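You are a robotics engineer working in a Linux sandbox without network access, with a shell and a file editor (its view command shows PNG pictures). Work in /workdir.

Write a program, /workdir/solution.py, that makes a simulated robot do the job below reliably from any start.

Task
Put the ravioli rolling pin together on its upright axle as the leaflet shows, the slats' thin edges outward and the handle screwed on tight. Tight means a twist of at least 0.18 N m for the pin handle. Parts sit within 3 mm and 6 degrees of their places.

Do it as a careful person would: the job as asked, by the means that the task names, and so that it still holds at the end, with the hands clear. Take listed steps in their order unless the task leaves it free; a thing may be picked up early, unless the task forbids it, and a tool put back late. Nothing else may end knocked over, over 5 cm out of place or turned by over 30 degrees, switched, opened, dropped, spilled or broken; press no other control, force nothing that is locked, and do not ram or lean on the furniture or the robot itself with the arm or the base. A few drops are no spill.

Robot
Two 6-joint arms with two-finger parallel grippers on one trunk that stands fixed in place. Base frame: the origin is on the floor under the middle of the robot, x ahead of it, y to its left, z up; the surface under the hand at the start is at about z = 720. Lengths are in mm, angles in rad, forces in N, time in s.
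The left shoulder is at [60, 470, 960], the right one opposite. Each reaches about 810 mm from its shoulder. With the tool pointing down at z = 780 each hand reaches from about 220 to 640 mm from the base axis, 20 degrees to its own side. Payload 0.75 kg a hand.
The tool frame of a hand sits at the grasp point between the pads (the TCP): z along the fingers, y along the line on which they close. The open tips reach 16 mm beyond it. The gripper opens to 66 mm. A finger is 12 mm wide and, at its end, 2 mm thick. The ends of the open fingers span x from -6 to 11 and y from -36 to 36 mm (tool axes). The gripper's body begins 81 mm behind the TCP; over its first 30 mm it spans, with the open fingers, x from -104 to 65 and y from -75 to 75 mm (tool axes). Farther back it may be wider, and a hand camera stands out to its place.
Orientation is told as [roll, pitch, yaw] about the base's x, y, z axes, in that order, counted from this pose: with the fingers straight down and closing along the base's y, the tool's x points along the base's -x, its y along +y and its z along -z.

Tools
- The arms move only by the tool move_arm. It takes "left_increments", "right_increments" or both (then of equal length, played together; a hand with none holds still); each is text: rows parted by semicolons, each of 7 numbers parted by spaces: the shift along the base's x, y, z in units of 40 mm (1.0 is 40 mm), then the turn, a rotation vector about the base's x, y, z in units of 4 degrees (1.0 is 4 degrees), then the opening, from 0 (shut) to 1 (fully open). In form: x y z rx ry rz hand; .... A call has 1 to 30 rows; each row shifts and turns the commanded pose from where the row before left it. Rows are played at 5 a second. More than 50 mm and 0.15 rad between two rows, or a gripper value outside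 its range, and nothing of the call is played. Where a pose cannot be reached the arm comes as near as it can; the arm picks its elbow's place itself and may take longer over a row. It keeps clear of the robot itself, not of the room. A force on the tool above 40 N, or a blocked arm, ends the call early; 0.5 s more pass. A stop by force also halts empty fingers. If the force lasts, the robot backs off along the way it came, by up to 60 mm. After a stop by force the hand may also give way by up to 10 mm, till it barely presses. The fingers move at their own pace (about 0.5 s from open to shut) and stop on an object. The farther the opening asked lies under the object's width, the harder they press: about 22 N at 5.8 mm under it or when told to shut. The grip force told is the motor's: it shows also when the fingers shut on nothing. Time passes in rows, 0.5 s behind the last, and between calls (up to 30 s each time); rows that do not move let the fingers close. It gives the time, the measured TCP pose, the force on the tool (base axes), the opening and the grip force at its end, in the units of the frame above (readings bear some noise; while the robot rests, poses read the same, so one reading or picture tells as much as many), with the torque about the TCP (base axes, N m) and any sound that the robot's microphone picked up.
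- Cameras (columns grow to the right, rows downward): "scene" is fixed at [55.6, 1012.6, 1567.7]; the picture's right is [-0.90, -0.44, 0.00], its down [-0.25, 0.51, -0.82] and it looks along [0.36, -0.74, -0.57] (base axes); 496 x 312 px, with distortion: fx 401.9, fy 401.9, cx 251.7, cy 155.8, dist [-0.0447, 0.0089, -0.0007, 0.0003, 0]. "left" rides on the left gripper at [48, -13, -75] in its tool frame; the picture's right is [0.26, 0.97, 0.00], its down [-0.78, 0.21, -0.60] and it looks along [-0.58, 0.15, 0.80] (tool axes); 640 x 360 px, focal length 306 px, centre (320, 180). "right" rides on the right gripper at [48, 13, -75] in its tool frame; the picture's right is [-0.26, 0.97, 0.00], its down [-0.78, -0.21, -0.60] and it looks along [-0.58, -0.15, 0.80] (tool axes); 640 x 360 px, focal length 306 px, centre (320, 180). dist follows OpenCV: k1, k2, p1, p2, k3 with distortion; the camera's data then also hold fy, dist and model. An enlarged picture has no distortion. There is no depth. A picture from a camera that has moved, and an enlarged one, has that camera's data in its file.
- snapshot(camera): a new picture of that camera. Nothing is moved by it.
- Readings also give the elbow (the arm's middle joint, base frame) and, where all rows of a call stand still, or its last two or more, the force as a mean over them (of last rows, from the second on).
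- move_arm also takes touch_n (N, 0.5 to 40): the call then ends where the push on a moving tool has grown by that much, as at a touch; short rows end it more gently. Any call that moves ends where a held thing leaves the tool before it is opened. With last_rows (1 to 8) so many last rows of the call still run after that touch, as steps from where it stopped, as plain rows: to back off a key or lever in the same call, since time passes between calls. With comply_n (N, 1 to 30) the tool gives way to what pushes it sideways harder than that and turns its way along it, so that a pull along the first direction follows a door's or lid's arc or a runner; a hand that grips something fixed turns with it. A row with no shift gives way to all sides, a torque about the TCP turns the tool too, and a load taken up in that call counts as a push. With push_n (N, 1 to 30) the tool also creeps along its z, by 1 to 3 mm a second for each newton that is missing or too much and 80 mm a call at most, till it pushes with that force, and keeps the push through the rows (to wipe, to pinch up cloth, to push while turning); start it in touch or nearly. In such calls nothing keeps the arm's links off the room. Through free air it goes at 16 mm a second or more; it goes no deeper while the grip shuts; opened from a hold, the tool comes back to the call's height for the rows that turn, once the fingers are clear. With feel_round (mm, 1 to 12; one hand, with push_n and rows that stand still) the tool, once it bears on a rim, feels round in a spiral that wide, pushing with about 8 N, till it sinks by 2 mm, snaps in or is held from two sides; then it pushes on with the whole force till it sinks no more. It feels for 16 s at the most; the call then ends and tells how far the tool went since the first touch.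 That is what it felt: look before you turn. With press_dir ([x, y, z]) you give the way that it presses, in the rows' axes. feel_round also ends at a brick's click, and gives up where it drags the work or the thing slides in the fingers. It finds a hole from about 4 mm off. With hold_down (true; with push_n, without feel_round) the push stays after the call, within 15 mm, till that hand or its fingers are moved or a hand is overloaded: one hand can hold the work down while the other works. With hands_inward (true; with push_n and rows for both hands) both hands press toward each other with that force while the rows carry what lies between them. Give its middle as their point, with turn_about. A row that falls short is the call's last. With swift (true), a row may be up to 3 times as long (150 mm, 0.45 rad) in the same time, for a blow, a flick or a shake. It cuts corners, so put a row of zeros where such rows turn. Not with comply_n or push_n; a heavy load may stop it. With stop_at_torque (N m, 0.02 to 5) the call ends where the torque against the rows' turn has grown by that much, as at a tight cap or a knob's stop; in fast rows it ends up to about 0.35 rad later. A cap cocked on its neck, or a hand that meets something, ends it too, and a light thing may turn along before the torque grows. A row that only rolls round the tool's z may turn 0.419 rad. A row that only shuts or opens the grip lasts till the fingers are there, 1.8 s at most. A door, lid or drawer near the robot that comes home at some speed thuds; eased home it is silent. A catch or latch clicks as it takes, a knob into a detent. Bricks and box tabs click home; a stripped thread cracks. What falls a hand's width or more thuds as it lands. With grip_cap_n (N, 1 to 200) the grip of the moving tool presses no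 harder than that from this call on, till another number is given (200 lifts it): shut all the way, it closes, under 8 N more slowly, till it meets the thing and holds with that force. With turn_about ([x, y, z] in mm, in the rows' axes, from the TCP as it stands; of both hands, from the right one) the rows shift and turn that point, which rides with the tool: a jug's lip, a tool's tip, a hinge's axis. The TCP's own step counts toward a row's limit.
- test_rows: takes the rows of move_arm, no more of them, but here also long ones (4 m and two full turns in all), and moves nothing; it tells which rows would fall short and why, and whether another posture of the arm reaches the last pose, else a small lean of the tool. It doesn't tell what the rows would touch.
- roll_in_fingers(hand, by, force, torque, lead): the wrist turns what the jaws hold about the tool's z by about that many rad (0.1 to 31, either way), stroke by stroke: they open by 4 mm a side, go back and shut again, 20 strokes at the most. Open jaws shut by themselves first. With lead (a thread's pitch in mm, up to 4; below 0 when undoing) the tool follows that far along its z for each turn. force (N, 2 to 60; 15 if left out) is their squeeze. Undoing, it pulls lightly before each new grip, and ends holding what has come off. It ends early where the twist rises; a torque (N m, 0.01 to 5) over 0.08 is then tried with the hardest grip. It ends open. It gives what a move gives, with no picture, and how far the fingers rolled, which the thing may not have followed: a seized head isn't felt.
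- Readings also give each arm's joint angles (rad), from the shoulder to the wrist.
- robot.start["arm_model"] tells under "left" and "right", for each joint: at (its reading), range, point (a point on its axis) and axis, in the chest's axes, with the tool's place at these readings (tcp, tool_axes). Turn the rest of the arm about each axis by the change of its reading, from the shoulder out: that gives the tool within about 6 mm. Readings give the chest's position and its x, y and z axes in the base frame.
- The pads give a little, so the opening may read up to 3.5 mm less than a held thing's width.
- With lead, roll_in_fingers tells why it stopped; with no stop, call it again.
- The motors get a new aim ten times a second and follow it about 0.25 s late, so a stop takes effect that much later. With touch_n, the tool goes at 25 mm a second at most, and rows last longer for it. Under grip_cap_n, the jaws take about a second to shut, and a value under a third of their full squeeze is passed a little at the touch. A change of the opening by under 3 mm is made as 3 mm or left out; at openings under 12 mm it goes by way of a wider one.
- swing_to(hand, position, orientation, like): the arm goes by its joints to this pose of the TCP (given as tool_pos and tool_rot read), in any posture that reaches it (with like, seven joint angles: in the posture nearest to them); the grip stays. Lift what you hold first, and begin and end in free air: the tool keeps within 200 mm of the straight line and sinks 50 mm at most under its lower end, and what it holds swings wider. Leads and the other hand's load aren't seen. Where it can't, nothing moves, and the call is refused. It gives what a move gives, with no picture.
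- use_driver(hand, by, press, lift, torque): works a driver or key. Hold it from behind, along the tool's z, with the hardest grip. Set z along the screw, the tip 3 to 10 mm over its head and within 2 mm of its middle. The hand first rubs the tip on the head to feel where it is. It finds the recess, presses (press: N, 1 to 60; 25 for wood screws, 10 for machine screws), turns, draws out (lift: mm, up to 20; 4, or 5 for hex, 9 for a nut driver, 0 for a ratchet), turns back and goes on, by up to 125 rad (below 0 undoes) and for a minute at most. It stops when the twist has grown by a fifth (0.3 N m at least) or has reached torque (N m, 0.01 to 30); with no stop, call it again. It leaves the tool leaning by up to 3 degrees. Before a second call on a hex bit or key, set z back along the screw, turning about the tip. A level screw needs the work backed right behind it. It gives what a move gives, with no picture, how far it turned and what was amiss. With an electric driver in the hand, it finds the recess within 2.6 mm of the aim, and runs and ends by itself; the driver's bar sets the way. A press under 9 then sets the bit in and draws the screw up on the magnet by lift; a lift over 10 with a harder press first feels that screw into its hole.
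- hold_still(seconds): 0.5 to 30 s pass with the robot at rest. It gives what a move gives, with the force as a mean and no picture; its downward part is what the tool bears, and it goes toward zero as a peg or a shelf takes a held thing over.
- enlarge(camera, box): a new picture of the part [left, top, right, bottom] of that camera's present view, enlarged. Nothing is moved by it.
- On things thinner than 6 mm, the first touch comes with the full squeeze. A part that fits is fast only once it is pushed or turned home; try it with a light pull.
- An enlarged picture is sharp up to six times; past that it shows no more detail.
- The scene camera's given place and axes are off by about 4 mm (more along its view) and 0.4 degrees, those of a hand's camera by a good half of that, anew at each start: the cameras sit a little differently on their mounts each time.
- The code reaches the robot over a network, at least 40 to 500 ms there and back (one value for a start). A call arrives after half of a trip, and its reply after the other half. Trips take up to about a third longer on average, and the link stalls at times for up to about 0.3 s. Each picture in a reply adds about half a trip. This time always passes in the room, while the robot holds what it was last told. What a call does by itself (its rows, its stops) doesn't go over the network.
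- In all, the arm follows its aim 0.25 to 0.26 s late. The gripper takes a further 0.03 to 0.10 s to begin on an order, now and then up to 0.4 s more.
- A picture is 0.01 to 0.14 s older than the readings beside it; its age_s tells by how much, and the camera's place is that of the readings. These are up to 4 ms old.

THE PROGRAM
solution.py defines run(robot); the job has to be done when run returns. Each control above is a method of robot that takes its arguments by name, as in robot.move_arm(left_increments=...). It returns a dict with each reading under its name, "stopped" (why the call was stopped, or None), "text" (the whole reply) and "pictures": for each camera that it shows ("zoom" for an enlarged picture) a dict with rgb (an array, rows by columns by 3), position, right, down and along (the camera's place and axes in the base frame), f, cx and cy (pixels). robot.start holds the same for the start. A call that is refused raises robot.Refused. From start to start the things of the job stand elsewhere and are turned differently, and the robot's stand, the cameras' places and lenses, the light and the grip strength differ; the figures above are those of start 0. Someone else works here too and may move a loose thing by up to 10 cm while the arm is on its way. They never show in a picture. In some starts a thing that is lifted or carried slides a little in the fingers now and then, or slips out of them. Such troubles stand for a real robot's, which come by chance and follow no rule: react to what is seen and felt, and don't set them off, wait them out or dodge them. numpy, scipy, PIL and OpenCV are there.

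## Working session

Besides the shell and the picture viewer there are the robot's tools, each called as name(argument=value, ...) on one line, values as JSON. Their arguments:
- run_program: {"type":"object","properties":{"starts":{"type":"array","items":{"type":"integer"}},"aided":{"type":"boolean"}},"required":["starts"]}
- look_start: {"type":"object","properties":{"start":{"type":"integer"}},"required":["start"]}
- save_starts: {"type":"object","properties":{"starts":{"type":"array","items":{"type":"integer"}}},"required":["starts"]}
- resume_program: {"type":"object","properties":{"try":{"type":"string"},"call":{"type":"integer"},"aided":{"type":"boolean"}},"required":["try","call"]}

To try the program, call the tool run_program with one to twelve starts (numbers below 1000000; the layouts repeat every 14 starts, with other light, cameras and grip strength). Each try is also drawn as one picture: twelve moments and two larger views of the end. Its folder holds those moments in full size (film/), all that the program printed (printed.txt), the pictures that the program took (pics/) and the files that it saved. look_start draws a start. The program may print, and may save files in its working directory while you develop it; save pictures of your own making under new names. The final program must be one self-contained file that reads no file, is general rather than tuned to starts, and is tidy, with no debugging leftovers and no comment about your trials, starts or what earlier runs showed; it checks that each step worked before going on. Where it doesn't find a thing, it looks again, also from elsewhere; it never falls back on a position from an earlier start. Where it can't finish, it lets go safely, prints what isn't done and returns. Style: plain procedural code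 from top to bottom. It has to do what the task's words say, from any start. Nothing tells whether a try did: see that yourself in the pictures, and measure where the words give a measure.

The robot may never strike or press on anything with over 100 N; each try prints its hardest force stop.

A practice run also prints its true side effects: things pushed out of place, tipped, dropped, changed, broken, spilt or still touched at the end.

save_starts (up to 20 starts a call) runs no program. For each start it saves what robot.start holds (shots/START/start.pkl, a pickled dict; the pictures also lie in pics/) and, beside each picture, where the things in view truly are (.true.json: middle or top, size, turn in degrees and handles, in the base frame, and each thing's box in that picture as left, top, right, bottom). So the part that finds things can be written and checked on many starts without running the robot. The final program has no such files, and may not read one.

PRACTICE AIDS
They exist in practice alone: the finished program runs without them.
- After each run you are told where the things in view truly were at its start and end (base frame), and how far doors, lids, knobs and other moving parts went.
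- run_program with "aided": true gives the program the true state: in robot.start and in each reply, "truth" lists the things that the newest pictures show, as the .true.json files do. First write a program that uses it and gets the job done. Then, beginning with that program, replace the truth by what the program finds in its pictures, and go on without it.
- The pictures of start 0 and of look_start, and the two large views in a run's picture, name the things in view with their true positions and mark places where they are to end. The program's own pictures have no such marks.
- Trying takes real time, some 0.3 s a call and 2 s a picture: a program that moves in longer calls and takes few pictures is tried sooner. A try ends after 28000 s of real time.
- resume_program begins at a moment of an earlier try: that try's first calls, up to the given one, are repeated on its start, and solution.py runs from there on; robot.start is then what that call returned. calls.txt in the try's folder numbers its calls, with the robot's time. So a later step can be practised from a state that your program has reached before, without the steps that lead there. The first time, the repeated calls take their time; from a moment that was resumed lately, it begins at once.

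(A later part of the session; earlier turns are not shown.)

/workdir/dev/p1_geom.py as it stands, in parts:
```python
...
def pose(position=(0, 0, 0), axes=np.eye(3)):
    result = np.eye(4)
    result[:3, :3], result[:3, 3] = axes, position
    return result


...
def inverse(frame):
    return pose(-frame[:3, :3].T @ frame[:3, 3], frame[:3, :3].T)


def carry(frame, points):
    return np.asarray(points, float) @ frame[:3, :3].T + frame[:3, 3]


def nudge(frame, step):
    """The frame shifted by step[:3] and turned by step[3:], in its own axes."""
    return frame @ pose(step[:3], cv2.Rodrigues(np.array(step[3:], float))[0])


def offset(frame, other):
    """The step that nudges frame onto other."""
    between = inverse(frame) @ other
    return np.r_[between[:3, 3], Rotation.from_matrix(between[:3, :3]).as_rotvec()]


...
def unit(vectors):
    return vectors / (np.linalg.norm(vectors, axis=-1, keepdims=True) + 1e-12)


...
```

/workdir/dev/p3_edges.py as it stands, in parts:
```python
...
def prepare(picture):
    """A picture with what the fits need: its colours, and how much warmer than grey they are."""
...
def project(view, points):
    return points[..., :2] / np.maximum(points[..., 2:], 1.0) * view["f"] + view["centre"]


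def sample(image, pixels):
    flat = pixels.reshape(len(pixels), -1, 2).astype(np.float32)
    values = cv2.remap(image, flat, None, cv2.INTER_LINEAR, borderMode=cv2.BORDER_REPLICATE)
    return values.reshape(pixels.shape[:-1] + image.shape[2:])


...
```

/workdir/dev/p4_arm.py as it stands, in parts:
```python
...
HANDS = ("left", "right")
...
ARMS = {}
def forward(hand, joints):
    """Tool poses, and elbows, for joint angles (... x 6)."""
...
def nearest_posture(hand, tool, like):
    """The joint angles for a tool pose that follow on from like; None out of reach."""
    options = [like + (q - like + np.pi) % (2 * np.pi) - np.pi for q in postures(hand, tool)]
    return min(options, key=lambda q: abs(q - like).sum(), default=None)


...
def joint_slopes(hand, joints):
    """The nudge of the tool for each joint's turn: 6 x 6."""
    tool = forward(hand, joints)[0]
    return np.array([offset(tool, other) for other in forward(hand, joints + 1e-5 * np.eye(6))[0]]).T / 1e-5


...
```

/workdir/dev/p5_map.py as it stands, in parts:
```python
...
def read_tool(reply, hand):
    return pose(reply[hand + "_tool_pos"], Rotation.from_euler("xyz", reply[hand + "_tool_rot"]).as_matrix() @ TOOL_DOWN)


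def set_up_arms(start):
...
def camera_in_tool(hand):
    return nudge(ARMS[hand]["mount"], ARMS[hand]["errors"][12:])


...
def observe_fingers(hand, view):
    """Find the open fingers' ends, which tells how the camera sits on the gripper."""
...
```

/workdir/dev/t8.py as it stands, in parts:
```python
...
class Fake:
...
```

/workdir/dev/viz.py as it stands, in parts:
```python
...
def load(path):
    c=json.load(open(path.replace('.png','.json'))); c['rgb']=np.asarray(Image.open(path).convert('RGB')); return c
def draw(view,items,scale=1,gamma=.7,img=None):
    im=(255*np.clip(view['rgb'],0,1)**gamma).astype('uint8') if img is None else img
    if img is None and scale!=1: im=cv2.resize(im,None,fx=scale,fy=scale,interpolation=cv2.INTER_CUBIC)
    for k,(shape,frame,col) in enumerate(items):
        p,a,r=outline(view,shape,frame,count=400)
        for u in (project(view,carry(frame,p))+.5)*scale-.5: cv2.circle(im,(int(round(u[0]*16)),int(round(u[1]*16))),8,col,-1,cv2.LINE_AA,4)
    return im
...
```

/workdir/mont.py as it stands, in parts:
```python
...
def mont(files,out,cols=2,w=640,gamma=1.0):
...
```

View /workdir/pics/m.png

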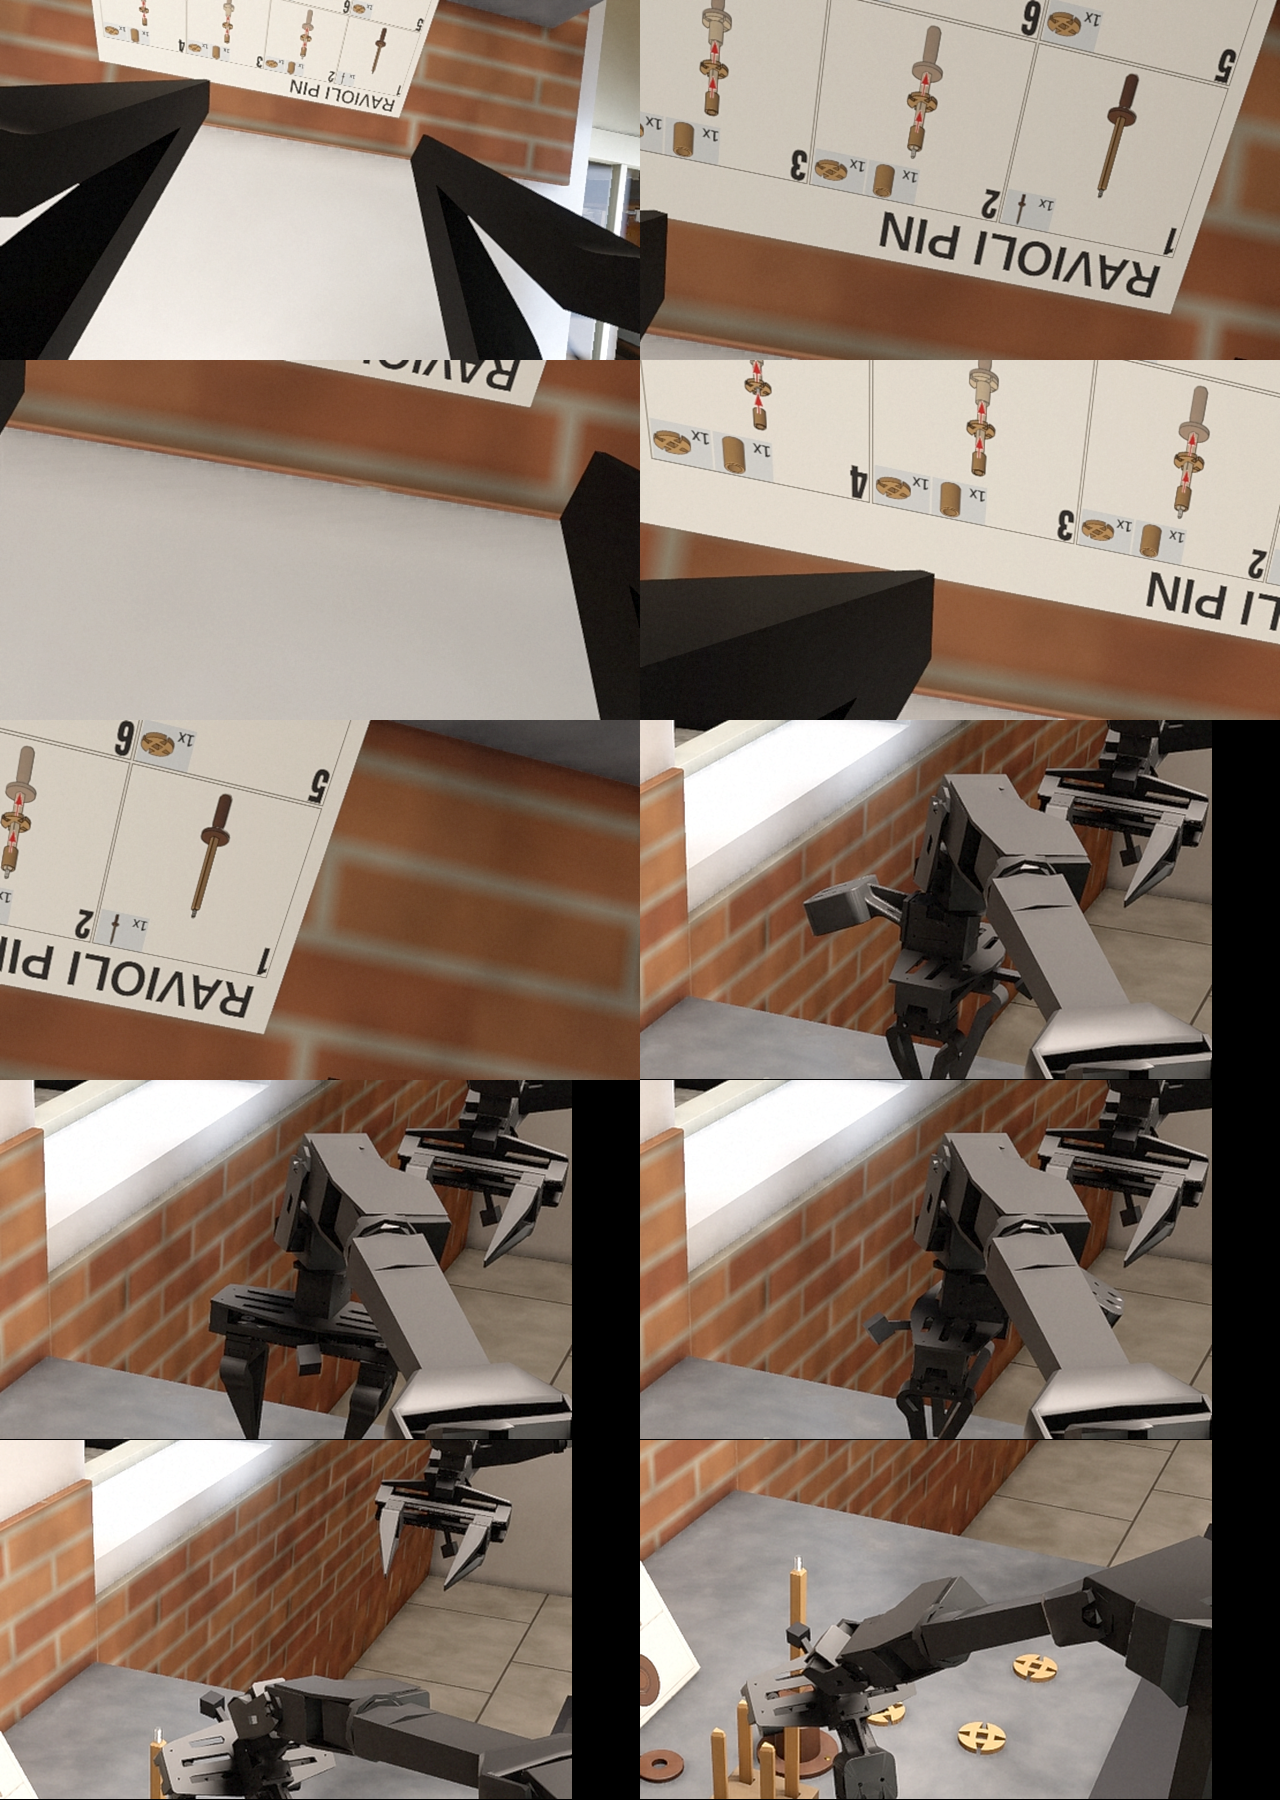

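```bash
cd /workdir && cat > dev/t9.py <<'EOF'
__name__='x'; import sys; sys.argv=sys.argv[:1]; exec(open('/workdir/dev/t8.py').read())
ims=[]
for s in (0,4,8):
    log=pickle.load(open(f'runs/008_start{s}/log.pkl','rb')); set_up_arms(log[0][2]); R=Fake(); R.start=log[0][2]
    D=[]
    for i,(n,k,r) in enumerate(log):
        if 'left_joint angles' in r: last=r
        if n=='snapshot':
            h=k['camera']; v=prepare(r['pictures'][h]); q=np.delete(last[h+'_joint angles'],2)
            qc=nearest_posture(h,v['read']@inverse(ARMS[h]['mount']),q); qt=nearest_posture(h,read_tool(last,h),q)
            D.append(np.r_[qc-q,qt-q,qc-qt]*1000)
            if s==0 and len(D)==1: print(r.keys(), r['pictures'][h].keys(), r['pictures'][h]['position'],r['pictures'][h]['right'])
    D=np.array(D); print(s,D.std(0))
    for i,(n,k,r) in enumerate(log[-22:]):
        if 'left_joint angles' in r:
            for h in HANDS: ARMS[h]['gap']=r[h+'_finger_gap']
        if n=='snapshot' and ARMS[k['camera']]['gap']>60:
            h=k['camera']; v=prepare(r['pictures'][h]); observe_fingers(h,v); print(s,h,ARMS[h]['errors'][12:15],ARMS[h]['errors'][15:]*1000)
            im=draw(v,[(FINGER_ENDS[side],inverse(camera_in_tool(h))@pose([0,side*ARMS[h]['gap']/2,0]),(0,255,0)) for side in (1,-1)],2,.45)
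            ims.append(im[100:560,200:1100])
mont(ims[:4],'pics/m.png',2,900)
EOF
python3 dev/t9.py
```

```text
dict_keys(['stopped', 'text', 'taken', 'truth', 'pictures']) dict_keys(['position', 'right', 'down', 'along', 'f', 'cx', 'cy', 'age_s', 'rgb']) [ 537.8  301.9 1089.6] [ 0.97  0.24 -0.08]
0 [3.69 4.94 8.56 6.38 5.06 7.81 1.   1.   1.43 2.19 1.6  2.18 3.76 5.01 8.46 6.84 5.41 8.24]
0 left [1.56 2.15 3.05] [-0.55  0.84  0.7 ]
0 right [ 4.19 -0.95 -3.23] [-0.49 -0.04 -1.64]
4 [2.78 3.37 5.98 4.31 3.21 5.52 0.97 0.71 1.23 1.74 1.41 1.62 2.43 3.33 5.91 4.99 3.25 6.23]
4 left [-0.42 -0.83  2.95] [-0.12  0.57  1.07]
4 right [ 1.58  3.25 -4.81] [-0.41 -0.92 -0.57]
8 [3.01 4.71 7.7  4.02 4.41 6.54 0.99 1.13 1.75 1.97 1.66 2.1  2.51 4.52 7.47 4.46 4.21 6.48]
8 left [-2.51  0.5  -5.13] [-0.05 -0.04  0.18]
8 right [ 0.95  2.76 -3.14] [-0.52 -0.07  1.27]
```

View /workdir/pics/m.png

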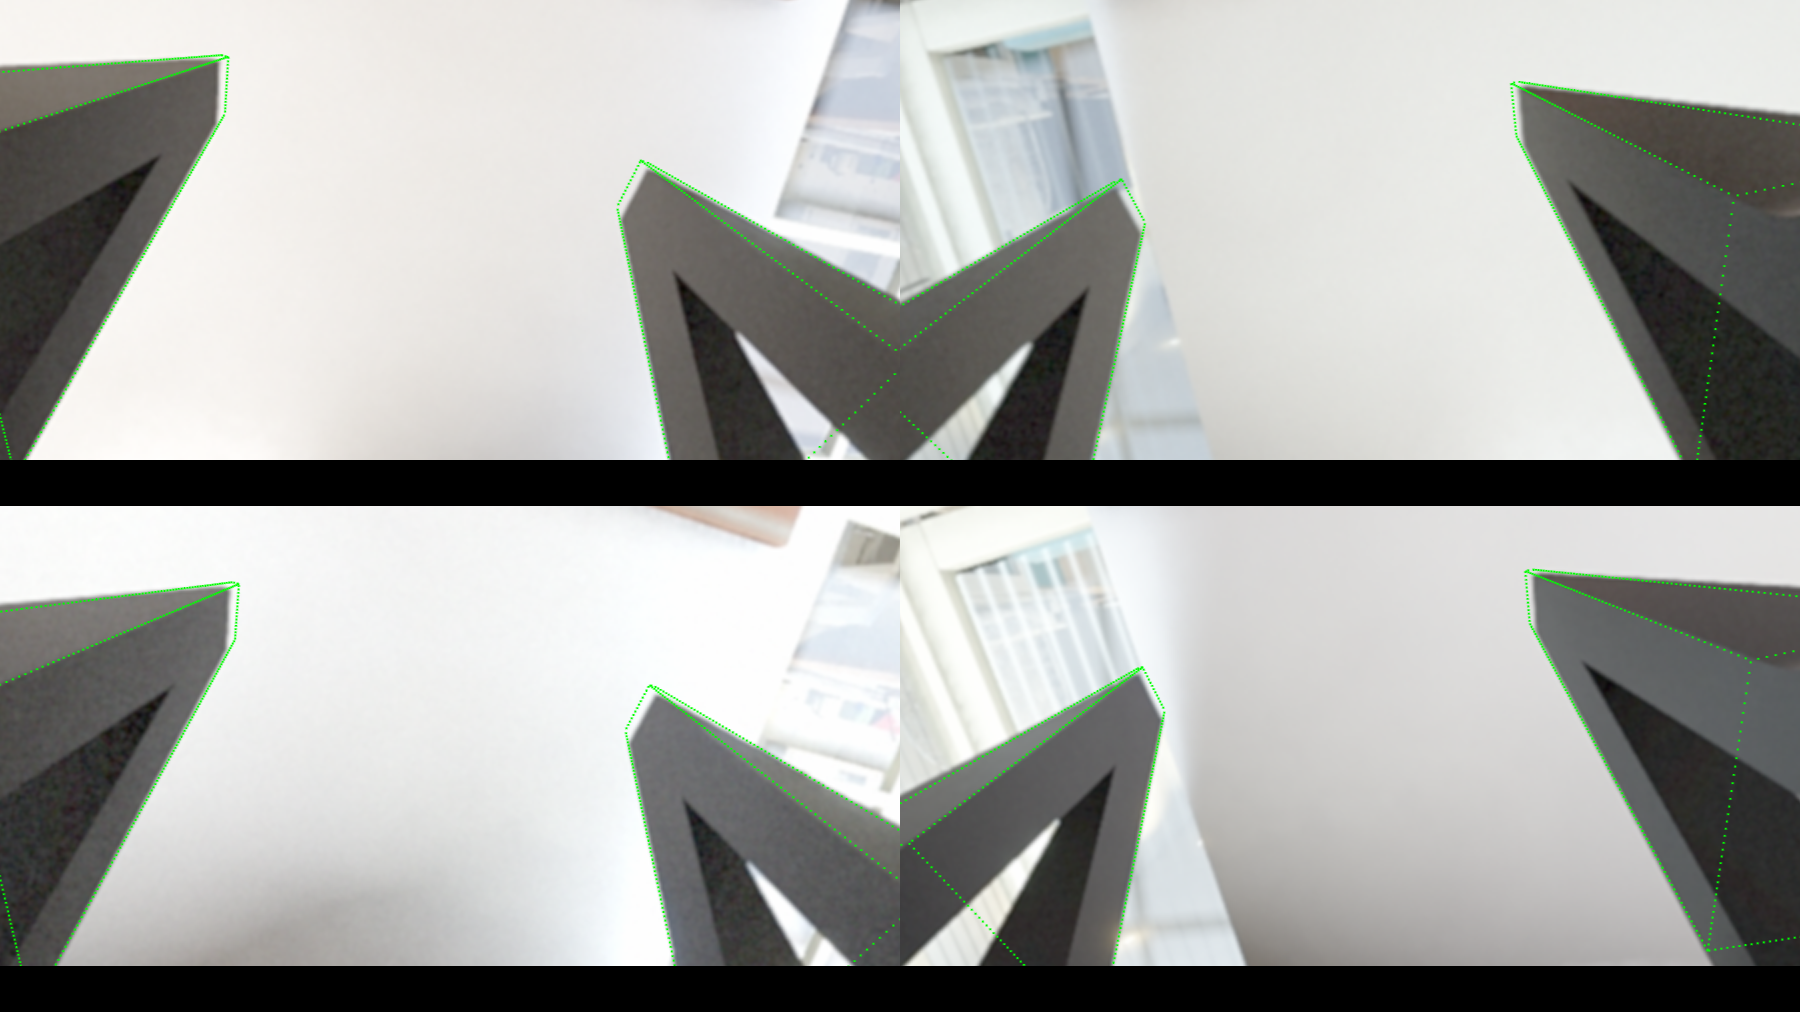

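```bash
cd /workdir && cat > dev/t10.py <<'EOF'
__name__='x'; import sys; sys.argv=sys.argv[:1]; exec(open('/workdir/dev/t8.py').read())
for s in (0,):
    log=pickle.load(open(f'runs/008_start{s}/log.pkl','rb')); set_up_arms(log[0][2])
    np.set_printoptions(precision=4)
    for h in HANDS: print(ARMS[h]['mount'], log[0][2]['pictures'][h]['right'],log[0][2]['arm_model'][h]['at'])
    np.set_printoptions(precision=1)
    c=0
    for i,(n,k,r) in enumerate(log):
        if 'left_joint angles' in r: last=r; ln=n
        if n=='snapshot':
            h=k['camera']; v=prepare(r['pictures'][h]); q=np.delete(last[h+'_joint angles'],2)
            qc=nearest_posture(h,v['read']@inverse(ARMS[h]['mount']),q); qt=nearest_posture(h,read_tool(last,h),q)
            nx=log[i+1]
            e=(np.delete(nx[2][h+'_joint angles'],2)-q)*1000 if nx[0]=='hold_still' else ''
            c+=1
            if c<16 or i>len(log)-22: print(i,ln,(qc-q)*1000,(qt-q)*1000,e)
    print(log[5][2]['text'][:900]); print([ (n,r.get('t')) for n,k,r in log[:30]])
EOF
python3 dev/t10.py
```

```text
[[  0.2571  -0.7748  -0.5775  48.3832]
 [  0.9664   0.2057   0.1542 -13.3356]
 [ -0.0006  -0.5977   0.8017 -75.1924]
 [  0.       0.       0.       1.    ]] [-0.2566  0.9663  0.0181] [0.68033, 0.02897, 0.0, 1.45368, 0.0, 1.68058, 0.67998]
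[[ -0.2566  -0.7749  -0.5777  47.4415]
 [  0.9665  -0.2066  -0.1522  11.6087]
 [ -0.0014  -0.5974   0.802  -74.5426]
 [  0.       0.       0.       1.    ]] [ 0.2506  0.9679 -0.0204] [1.07966, 0.43982, 0.0, 0.94876, -0.00035, 1.77535, 1.07355]
9 swing_to [  2.5  10.2 -20.2   1.2   9.6  -0.8] [-1.  -1.  -1.1  1.6  1.2  0.3] 
14 swing_to [  1.3  12.  -20.7  -0.5  -7.5  -8.2] [-0.  -2.6  2.7  0.6  0.5  0.5] 
19 swing_to [ 3.7  5.1 -4.6 -2.5  5.2  1.4] [ 1.1 -0.9  2.1 -0.9  0.3 -0.8] 
24 swing_to [-0.5 -5.3 13.1 -1.   4.3 -5.7] [-1.6 -0.1 -0.8 -0.2 -1.1  1.7] 
30 swing_to [ 3.3 -0.2 -1.2 -1.9 -2.5  4. ] [-0.5 -2.4  0.2 -0.9 -2.  -0.1] 
37 move_arm [  2.3   6.6 -12.1  -0.3   7.4   1.7] [ 0.6 -1.9  2.2  0.2  0.3  0.6] [ 0. -2. -2.  0.  0. -1.]
41 move_arm [  2.2   8.2 -16.2   0.2   9.7   1.7] [ 0.5 -2.3  0.1  0.2  0.9  1.2] [2. 0. 2. 0. 0. 0.]
45 swing_to [ 3.   2.7 -0.4 -6.4  3.4  2.5] [-0.2 -1.7  1.4  0.9  2.1  0.9] 
47 swing_to [ 3.7  2.7 -3.9  1.7  5.2  5.1] [-0.6 -1.8  0.7  0.7  0.   0.5] 
49 swing_to [ 6.   1.4 -4.   1.2  0.8  4.7] [-0.  -1.3 -0.3  1.9  2.  -0.6] 
54 swing_to [ 4.8  6.8 -9.2 -0.4 -8.5  2.2] [ 1.2 -0.3  0.6 -0.3 -1.8  0.9] 
59 swing_to [  2.9 -10.1  18.2  -4.3  -8.8   1.1] [ 0.3 -2.3  2.9  0.3 -0.8  1.2] 
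65 move_arm [ 4.6 -1.   5.7  8.3 -0.7 -8.6] [-0.2 -2.3  2.8 -1.5 -0.5  1.8] [-2.  0. -3. -1.  0.  0.]
69 move_arm [ 4.1 -2.1  5.7  9.1 -2.4 -8.9] [ 0.4 -2.5  2.3  1.9 -2.8 -0.6] [0. 0. 2. 0. 0. 0.]
72 swing_to [ 2.2 -3.1  6.7 -1.4 -0.7 -4.4] [ 0.3  0.4 -1.7 -2.4  3.6  2. ] 
191 move_arm [ 1.7 -1.6 -1.3  2.   2.5 -2. ] [ 0.3 -3.7  2.8 -1.2 -1.5  2.9] 
193 move_arm [ 1.6 -1.6  0.3  0.5  1.7 -1.2] [ 1.7 -3.   3.7 -4.8 -0.7  5.7] 
195 move_arm [-0.1 -0.5 -0.1  1.3  1.3 -2.1] [-0.7 -1.9  1.8  1.6  1.  -0.1] 
197 move_arm [ 0.5 -1.7  0.8 -0.7  2.4 -1.1] [-0.9 -2.6  3.7 -2.8 -0.7  2.5] 
201 move_arm [ 2.9 -1.1  4.  -9.  -0.4 10.2] [ 2.  -1.1  0.5 -6.2  1.9  6.5] 
203 move_arm [ 2.6 -1.   5.4 -8.2 -1.  10.2] [ 2.1 -1.6  3.5 -7.1  0.2  8.3] 
205 move_arm [ 1.3 -0.7  5.8 -7.7 -1.4  9.8] [-2.6 -1.3  2.5  5.7 -2.3 -5.2] Traceback (most recent call last):
  File "/workdir/dev/t10.py", line 13, in <module>
    nx=log[i+1]
       ~~~^^^^^
IndexError: list index out of range
```

```bash
cd /workdir && cat > dev/t10.py <<'EOF'
__name__='x'; import sys; sys.argv=sys.argv[:1]; exec(open('/workdir/dev/t8.py').read())
np.set_printoptions(precision=2)
for s in (0,4,8):
    log=pickle.load(open(f'runs/008_start{s}/log.pkl','rb')); set_up_arms(log[0][2])
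    D={h:[] for h in HANDS}
    for i,(n,k,r) in enumerate(log):
        if 'left_joint angles' in r: last=r; ln=n
        if n=='snapshot':
            h=k['camera']; v=prepare(r['pictures'][h]); q=np.delete(last[h+'_joint angles'],2)
            m=ARMS[h]['mount']
            D[h].append(np.r_[offset(forward(h,q)[0],v['read']@inverse(m)),offset(read_tool(last,h),v['read']@inverse(m)),offset(forward(h,q)[0],read_tool(last,h))]*np.tile([1,1,1,1e3,1e3,1e3],3))
    for h in HANDS:
        d=np.array(D[h]); print(s,h,'mean',d.mean(0),'\n   sd',d.std(0)); print('   mount',(pose(d.mean(0)[:3],cv2.Rodrigues(d.mean(0)[3:6]/1e3)[0])@ARMS[h]['mount'])[:3].round(4).tolist())
# resting arm
for n,k,r in log[60:75]:
    if 'right_tool_pos' in r: print(n,r['t'],r['right_tool_pos'],r['right_tool_rot'],r['right_joint angles'])
print(log[5][2]['text'][:900]); print(log[0][2]['arm_model']['left'])
EOF
python3 dev/t10.py
```

```text
0 left mean [-0.87  0.57 -0.19  1.42  0.8   1.33 -0.97  0.68  0.25  1.34  1.41  2.03  0.11 -0.12 -0.44  0.08 -0.61 -0.7 ] 
   sd [0.71 0.68 0.48 1.83 1.96 1.95 0.55 0.64 0.44 1.45 2.12 2.17 0.38 0.44 0.38 1.4  0.97 0.98]
   mount [[0.2558, -0.7756, -0.5771, 47.4737], [0.9667, 0.2056, 0.1522, -12.5956], [0.0005, -0.5968, 0.8024, -75.439]]
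0 right mean [-0.04  0.89 -0.42  1.68  0.65  0.39 -0.02  0.95 -0.02  1.95  1.48 -0.46 -0.02 -0.07 -0.4  -0.28 -0.83  0.85] 
   sd [1.11 0.7  0.56 1.6  1.62 2.53 0.82 0.52 0.52 1.85 1.72 2.5  0.42 0.39 0.27 1.23 0.76 0.91]
   mount [[-0.257, -0.7752, -0.5771, 47.3511], [0.9664, -0.2059, -0.1538, 12.639], [0.0004, -0.5972, 0.8021, -74.9748]]
4 left mean [-1.1  -0.09 -0.43 -0.16 -0.87 -0.06 -1.09  0.02  0.2  -0.1  -0.16  0.74 -0.01 -0.11 -0.62 -0.06 -0.72 -0.8 ] 
   sd [0.79 1.   0.46 1.54 1.78 2.1  0.56 0.63 0.34 1.69 1.9  2.12 0.39 0.44 0.32 1.1  0.88 0.9 ]
   mount [[0.2569, -0.7748, -0.5777, 47.5803], [0.9664, 0.2061, 0.1533, -12.8713], [0.0003, -0.5977, 0.8017, -75.8881]]
4 right mean [-0.89  0.94 -0.7  -0.15 -0.4   0.25 -0.87  0.93 -0.18 -0.2   0.52 -0.69 -0.02  0.01 -0.52  0.05 -0.92  0.94] 
   sd [1.15 0.94 0.41 2.44 1.65 1.92 0.89 0.58 0.37 2.38 1.41 2.07 0.43 0.48 0.29 1.31 1.11 1.1 ]
   mount [[-0.2571, -0.7749, -0.5774, 47.5121], [0.9664, -0.2066, -0.1531, 12.7107], [-0.0006, -0.5974, 0.8019, -75.464]]
8 left mean [-0.62 -1.26 -0.88 -1.33 -0.25 -1.43 -0.59 -1.1  -0.42 -1.21  0.5  -0.55 -0.03 -0.16 -0.47 -0.12 -0.75 -0.88] 
   sd [0.82 1.12 0.6  1.64 1.31 1.77 0.52 0.68 0.34 1.68 1.53 1.6  0.42 0.51 0.35 0.94 0.85 1.2 ]
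   mount [[0.2566, -0.7751, -0.5774, 47.7801], [0.9665, 0.2057, 0.1535, -13.1049], [-0.0003, -0.5974, 0.8019, -75.7427]]
8 right mean [-1.44  0.15 -0.73 -1.26 -0.53 -1.26 -1.2   0.22 -0.24 -0.72  0.64 -1.98 -0.24 -0.07 -0.49 -0.54 -1.17  0.72] 
   sd [1.35 0.78 0.53 1.24 1.21 1.39 0.95 0.44 0.4  1.34 1.17 1.67 0.55 0.43 0.23 1.03 0.61 0.84]
   mount [[-0.2571, -0.7748, -0.5776, 47.2754], [0.9664, -0.2065, -0.1532, 12.4204], [-0.0006, -0.5976, 0.8018, -75.2759]]
swing_to 90.0 [288.4, -516.3, 1192.6] [0.0, -0.428, -0.197] [-0.204, -0.595, 0.0, 1.709, 0.003, 1.602, -0.007]
swing_to 91.6 [288.4, -516.3, 1192.6] [0.0, -0.428, -0.197] [-0.204, -0.595, 0.0, 1.709, 0.003, 1.602, -0.007]
swing_to 93.2 [288.4, -516.3, 1192.6] [0.0, -0.428, -0.197] [-0.202, -0.595, 0.0, 1.709, 0.003, 1.602, -0.007]
move_arm 94.8 [288.4, -516.3, 1192.6] [0.0, -0.428, -0.197] [-0.202, -0.595, 0.0, 1.709, 0.003, 1.602, -0.007]
move_arm 96.5 [288.4, -516.3, 1192.6] [0.0, -0.428, -0.197] [-0.202, -0.595, 0.0, 1.709, 0.003, 1.602, -0.007]
hold_still 101.3 [288.4, -516.3, 1192.6] [0.0, -0.428, -0.197] [-0.202, -0.595, 0.0, 1.709, 0.003, 1.602, -0.007]
move_arm 103.0 [288.4, -516.3, 1192.6] [0.0, -0.428, -0.197] [-0.202, -0.595, 0.0, 1.709, 0.003, 1.602, -0.007]
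move_arm 104.7 [288.4, -516.3, 1192.6] [0.0, -0.428, -0.197] [-0.202, -0.595, 0.0, 1.709, 0.003, 1.602, -0.007]
hold_still 109.5 [288.4, -516.3, 1192.6] [0.0, -0.428, -0.197] [-0.202, -0.595, 0.0, 1.709, 0.003, 1.602, -0.007]
swing_to 111.5 [288.4, -516.3, 1192.6] [0.0, -0.428, -0.197] [-0.202, -0.595, 0.0, 1.709, 0.003, 1.602, -0.007]
swing_to 113.4 [288.3, -516.3, 1192.6] [0.0, -0.428, -0.197] [-0.202, -0.595, 0.0, 1.709, 0.003, 1.602, -0.007]
swing_to 115.0 [288.3, -516.3, 1192.6] [0.0, -0.428, -0.197] [-0.202, -0.595, 0.0, 1.709, 0.003, 1.602, -0.007]
t: 7.8
left_tool_pos: [289.3, 515.1, 1193.3]
left_tool_rot: [-0.002, -0.427, 0.197]
left_force: [3.0, -1.4, 4.4]
left_ft_torque: [-0.12, 0.09, 0.06]
left_finger_gap: 66.0
left_grasp_force: 0.0
left_joint angles: [-0.195, -0.592, 0.0, 1.703, 0.002, 1.602, 0.0]
left_elbow: [-55.9, 447.1, 1242.0]
right_tool_pos: [290.0, -515.3, 1194.1]
right_tool_rot: [0.005, -0.424, -0.199]
right_force: [4.2, 1.3, 5.8]
right_ft_torque: [-0.01, 0.11, -0.12]
right_finger_gap: 66.0
right_grasp_force: 0.0
right_joint angles: [-0.199, -0.586, 0.0, 1.698, 0.005, 1.607, -0.002]
right_elbow: [-54.0, -447.0, 1243.0]
chest position: [0.2, -0.1, 960.1]
chest axes: [[1.0, 0.0, 0.0], [0.0, 1.0, 0.0], [0.0, 0.0, 1.0]]
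{'at': [0.67579, -0.00122, 0.0, 1.55125, -0.0007, 1.61164, 0.67248], 'range': [[-3.05433, 3.05433], [-1.81514, 1.22173], [0.0, 0.0], [0.03491, 3.10669], [-3.05433, 3.05433], [-1.8326, 2.19911], [-3.05433, 3.05433]], 'point': [[60.0, 470.0, -48.0], [60.0, 470.0, 0.0], [60.0, 470.0, 0.0], [106.2, 433.0, 300.1], [262.2, 307.9, 304.2], [340.2, 245.4, 306.3], [338.6, 246.7, 201.6]], 'axis': [[0.0, 0.0, -1.0], [0.6255, 0.7802, 0.0], [0.0, 0.0, 0.0], [0.6255, 0.7802, 0.0], [-0.7801, 0.6254, -0.0207], [0.6255, 0.7802, 0.0006], [0.0154, -0.0131, 0.9998]], 'slides': [False, False, False, False, False, False, False], 'tcp': [337.2, 248.0, 106.6], 'tool_axes': [[-0.9999, 0.0023, 0.0146], [0.0025, 0.9999, 0.0131], [-0.0146, 0.0131, -0.9998]]}
```

```bash
cd /workdir && cat > dev/t11.py <<'EOF'
__name__='x'; import sys; sys.argv=sys.argv[:1]; exec(open('/workdir/dev/t8.py').read())
from scipy.optimize import least_squares
MOUNT={h:pose([47.5,-12.7*g,-75.0],Rotation.from_matrix(np.array([[.2568*g,.9665,0],[-.775,.206*g,-.5974],[-.5774,.1532*g,.8019]]).T).as_matrix()) for h,g in (('left',1),('right',-1))}
V=[];init=[]
for s in (0,4,8):
    log=pickle.load(open(f'runs/008_start{s}/log.pkl','rb')); set_up_arms(log[0][2])
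    for h in HANDS: ARMS[h]['mount']=MOUNT[h]
    for i,(n,k,r) in enumerate(log[-22:]):
        if 'left_joint angles' in r:
            for h in HANDS: ARMS[h]['gap']=r[h+'_finger_gap']
        if n=='snapshot':
            h=k['camera']; v=prepare(r['pictures'][h])
            if ARMS[h]['gap']>60: observe_fingers(h,v); init.append(ARMS[h]['errors'][12:].copy())
            if ARMS[h]['gap']>10: V.append((len(init)-1,h,ARMS[h]['gap'],v))
print([round(v[2],1) for v in V])
p0=np.array([-0.8,8.4,0.3,1.3,-21,17.9,6.5,22,16.0])
def corners(p,side,gap):
    x0,x1,y0,y1,X0,X1,Y0,Y1,z=p
    c=np.array([(x0,y0,z),(x1,y0,z),(x1,y1,z),(x0,y1,z),(X0,Y0,-36),(X1,Y0,-36),(X1,Y1,-36),(X0,Y1,-36)]); c[:,1]=side*(c[:,1]+gap/2); return c
E=[(0,1),(0,4),(2,6),(1,5)]
def pix(x,k,h,gap,v,side):
    return project(v,carry(inverse(nudge(MOUNT[h],x[9+6*k:15+6*k])),corners(x[:9],side,gap)))
x=np.r_[p0,np.ravel(init)]
for it,reach in enumerate((7,4,3)):
    obs=[]
    for k,h,gap,v in V:
        for side in (1,-1):
            u=pix(x,k,h,gap,v,side)
            for a,b in E:
                t=np.linspace(.2,.8,5) if (a,b)==(0,1) else np.linspace(.05,.45,8)
                P=u[a]+t[:,None]*(u[b]-u[a]); d=unit(u[b]-u[a]); N=np.tile([-d[1],d[0]],(len(P),1))
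                st=np.arange(-reach,reach+.01,.1); line=P[:,None]+st[:,None]*N[:,None]
                g=abs(sample(v['level'],line+.7*N[:,None])-sample(v['level'],line-.7*N[:,None]))
                w=np.maximum(g-.6*g.max(1,keepdims=True),0); m=(w*st).sum(1)/(w.sum(1)+1e-9)
                ok=(g.max(1)>(.1 if (a,b)!=(1,5) else .012))&(P>5).all(1)&(P<[635,355]).all(1)
                obs.append((k,h,gap,v,side,a,b,(P+m[:,None]*N)[ok]))
    def res(x,detail=False):
        o=[];cache={}
        for k,h,gap,v,side,a,b,P in obs:
            if (k,gap,side) not in cache: cache[k,gap,side]=pix(x,k,h,gap,v,side)
            u=cache[k,gap,side]; d=unit(u[b]-u[a]); o.append((P-u[a])@[-d[1],d[0]]/.5)
        if detail: return o
        return np.r_[np.concatenate(o),(x[9:].reshape(-1,6)/[3,3,3,.004,.004,.004]).ravel(),(x[:9]-p0)/[3,3,3,.5,3,3,3,3,.05]]
    r=least_squares(res,x,loss='soft_l1',x_scale='jac'); x=r.x
    print(x[:9],np.sqrt(np.mean(r.fun**2))*.5)
print(x[9:].reshape(-1,6)*[1,1,1,1e3,1e3,1e3])
o=res(x,True)
for e in E: print(e,np.std(np.concatenate([a for a,b in zip(o,obs) if b[5:7]==e]))*.5)
ims=[]
for k,h,gap,v in V[:4]:
    im=draw(v,[],2,.45)
    for side in (1,-1):
        u=(pix(x,k,h,gap,v,side)+.5)*2-.5
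        for a,b in E: cv2.line(im,tuple((u[a]*16).astype(int)),tuple((u[b]*16).astype(int)),(0,255,0),1,cv2.LINE_AA,4)
    ims.append(im[100:560,200:1100])
mont(ims,'pics/m.png',2,800)
EOF
python3 dev/t11.py
```

```text
[65.9, 39.9, 19.9, 65.9, 39.9, 19.9, 66.0, 40.1, 19.9, 66.0, 40.1, 19.9, 66.0, 40.0, 20.1, 66.0, 40.0, 20.1]
[ -1.83   9.28   0.05  -1.88 -20.23  17.65   5.14  27.06  16.  ] 1.6896749710246226
[ -1.8    9.07   0.02  -1.08 -20.23  17.69   5.14  26.8   16.  ] 1.0250963512771571
[ -1.77   8.96   0.01  -0.67 -20.31  17.77   5.17  26.58  16.  ] 0.7768241636122878
[[ 1.8   0.18  6.14  1.86 -4.3  -1.75]
 [ 3.31 -2.57  1.23 -2.47 -1.6   1.72]
 [ 0.03 -2.73  5.75  2.26 -0.82 -1.65]
 [-0.13  1.91 -1.75  4.67  3.65 -1.15]
 [-0.83 -0.92 -2.08  3.48 -4.93  1.19]
 [-0.23  0.64 -0.18  0.16  3.44  2.96]]
(0, 1) 0.21254144766608082
(0, 4) 0.2461559910240544
(2, 6) 0.416155298075917
(1, 5) 1.4695277392740558
```

View /workdir/pics/m.png

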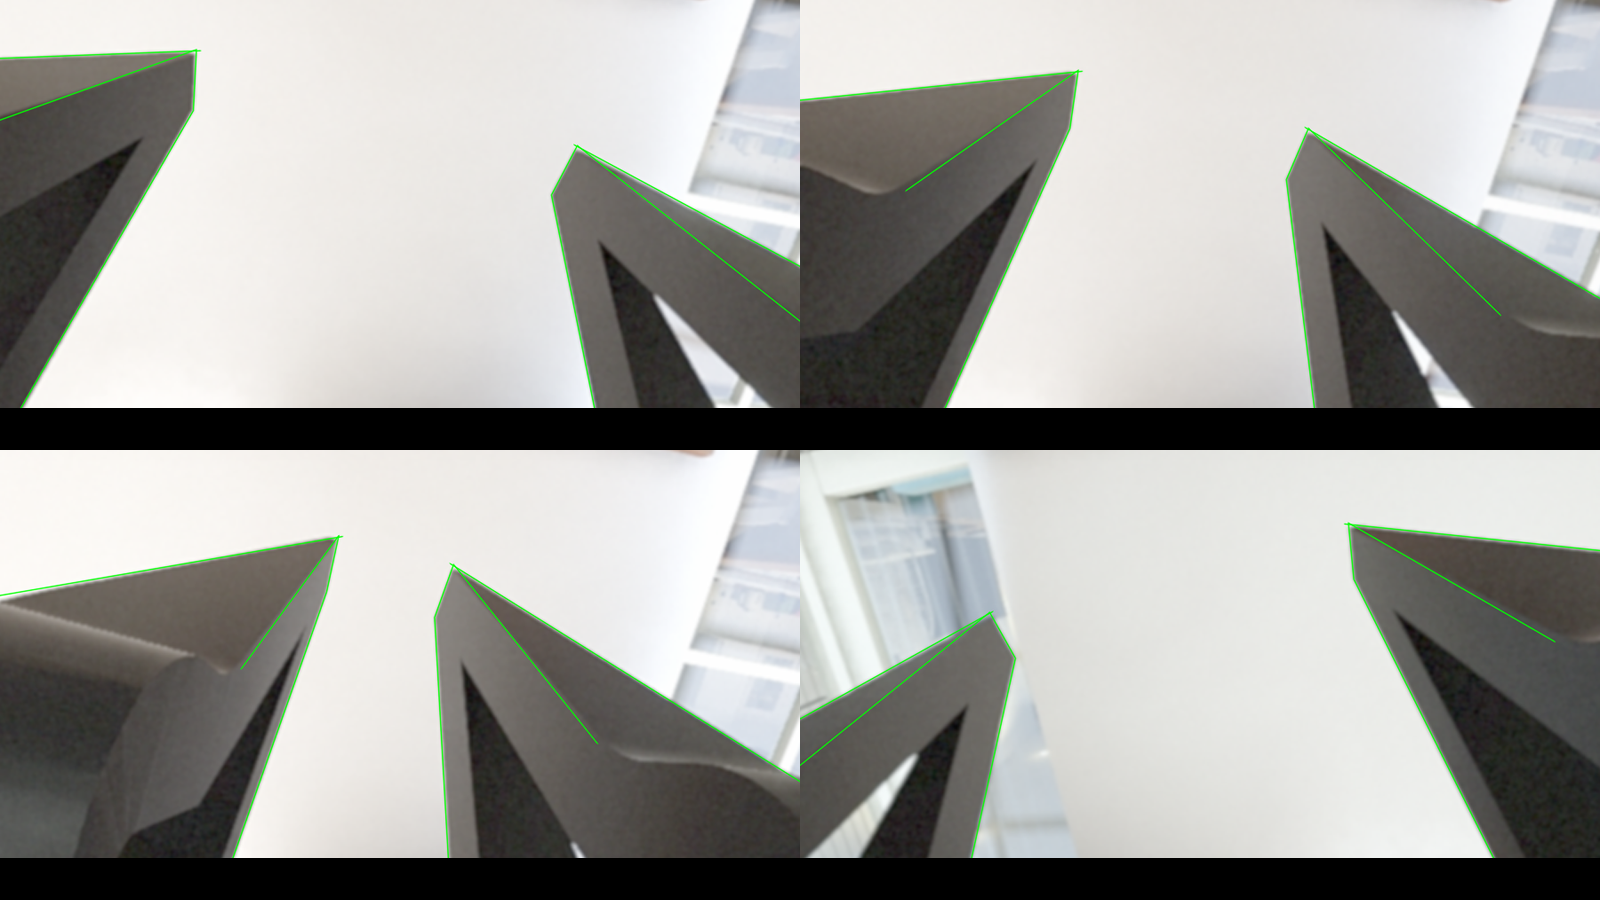

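```bash
cd /workdir && cat > dev/t12.py <<'EOF'
__name__='x'; import sys; sys.argv=sys.argv[:1]; exec(open('/workdir/dev/t8.py').read())
np.set_printoptions(precision=1)
for s in (0,4,8):
    log=pickle.load(open(f'runs/008_start{s}/log.pkl','rb')); set_up_arms(log[0][2])
    D={h:[] for h in HANDS}; prev={h:ARMS[h]['joints'] for h in HANDS}
    for i,(n,k,r) in enumerate(log):
        if n=='swing_to': h=k['hand']; c=np.delete(k['like'],2)
        elif n=='move_arm' and 'q' in k: h=[x for x in k if x.endswith('increments')][0].split('_')[0]; c=k['q']
        else: continue
        q=np.delete(r[h+'_joint angles'],2)+.00077
        M,e=forward(h,q); w=M[:3,3]-200*M[:3,2]; sh=ARMS[h]['shoulder']
        rad=np.array([np.cos(ARMS[h]['mirror']*q[0]),np.sin(ARMS[h]['mirror']*q[0]),0])
        S=np.kron(np.eye(2),M[:3,:3])@joint_slopes(h,q)
        com=M[:3,3]-110*M[:3,2]
        g=-(S[:3]+np.cross(S[3:].T,com-M[:3,3]).T)[2]
        D[h].append(np.r_[c-q,q-prev[h],g,(e-sh)@rad,n=='move_arm']); prev[h]=q
    for h in HANDS:
        d=np.array(D[h])
        for j in range(6):
            ok=abs(d[:,6+j])>.012
            sg=np.sign(d[ok,6+j]); g=d[ok,12+j]/100
            A=np.c_[np.ones(ok.sum()),sg,g,sg*abs(g),sg*d[ok,19]] if j else np.c_[np.ones(ok.sum()),sg,sg*d[ok,19]]
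            if j==1: A=np.c_[A,d[ok,18]/100]
            co=np.linalg.lstsq(A,d[ok,j]*1e3,rcond=None)[0]
            print(s,h,j,ok.sum(),co,'res %.1f'%np.std(A@co-d[ok,j]*1e3))
    print([round(b[2]['t']-a[2]['t'],1) for a,b in zip(log,log[1:]) if 't' in a[2] and 't' in b[2]][:12])
EOF
python3 dev/t12.py
```

```text
0 left 0 69 [-1.   5.2 -0.6] res 1.9
0 left 1 63 [ 4.4  0.1 -5.7  2.5 -0.4  0.4] res 2.4
0 left 2 65 [-14.   19.    1.7  -3.   -3.3] res 4.6
0 left 3 68 [  1.3   9.2 -11.   -4.6  -6.2] res 11.4
0 left 4 69 [-0.9  2.4 -7.   5.7 -0.8] res 3.6
0 left 5 69 [-2.4e+00  1.9e+00  5.8e+11  1.8e+12 -1.2e+00] res 12.1
0 right 0 65 [-0.7  3.8  0.5] res 2.1
0 right 1 59 [ 3.8  1.4 -5.5  2.2  0.6  0.5] res 2.0
0 right 2 65 [-3.9  9.3 -1.5 -0.2 -2.5] res 2.7
0 right 3 63 [  4.   10.6 -11.   -9.1  -5.7] res 15.0
0 right 4 65 [-1.   4.4 -6.9 -2.  -3.1] res 3.2
0 right 5 65 [-4.3e+00  9.7e+00 -1.7e+12 -1.3e+12 -2.9e+00] res 14.6
[1.3, 2.2, 2.0, 1.9, 1.9, 1.9, 2.1, 2.2, 2.1, 2.2, 2.1, 2.2]
4 left 0 69 [-0.9  3.6  1.3] res 1.8
4 left 1 62 [ 1.8  1.7 -4.7  2.2 -2.7 -1.1] res 2.4
4 left 2 60 [-9.6 14.8  0.5 -1.6 -0.4] res 3.3
4 left 3 68 [  1.7   7.3 -11.4  -4.   -4.6] res 8.1
4 left 4 69 [-1.4  2.9 -6.7  1.2 -3.8] res 3.2
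4 left 5 69 [-2.5e+00  3.7e+00  8.6e+11  6.8e+11 -1.7e-01] res 8.9
4 right 0 65 [-0.9  4.9 -0.2] res 1.7
4 right 1 61 [-2.1  0.8 -3.8  2.3 -1.4 -0.7] res 1.7
4 right 2 65 [-5.2  9.9 -1.  -0.5  0.6] res 2.7
4 right 3 63 [ -0.1   5.4 -10.3  -2.2  -1.8] res 7.7
4 right 4 65 [-1.4  3.8 -8.2  0.  -2.1] res 3.5
4 right 5 65 [-3.2e-02  5.7e+00 -7.6e+11  3.8e+11 -4.3e+00] res 7.7
[1.2, 1.7, 2.0, 1.6, 1.6, 1.7, 1.9, 1.8, 1.9, 1.9, 1.9, 1.9]
8 left 0 69 [-0.9  3.8  1.6] res 1.7
8 left 1 64 [ 4.5  0.6 -5.5  2.4 -1.9  0. ] res 2.2
8 left 2 63 [-14.    3.8   1.6   1.4   0.6] res 4.2
8 left 3 68 [  2.5  14.2 -11.8 -16.1  -5.3] res 15.8
8 left 4 68 [-1.5  3.2 -7.   2.4 -2. ] res 3.5
8 left 5 69 [-3.2e+00  5.0e+00 -2.7e+12 -2.9e+12  2.4e+00] res 17.5
8 right 0 65 [-0.9  5.5 -0.8] res 1.9
8 right 1 61 [-0.2  0.2 -4.3  2.7 -1.2 -0.7] res 1.6
8 right 2 65 [-7.4  7.6 -0.5  0.7 -0.4] res 2.7
8 right 3 62 [ 1.5  3.3 -6.1  3.  -3.2] res 12.5
8 right 4 65 [-1.   3.7 -6.6  1.  -3.8] res 3.0
8 right 5 65 [-7.9e-01  6.9e+00  2.3e+12 -1.8e+11 -4.7e+00] res 12.2
[1.1, 1.9, 1.7, 1.6, 1.5, 1.6, 1.7, 1.8, 1.8, 1.8, 1.7, 2.0]
```

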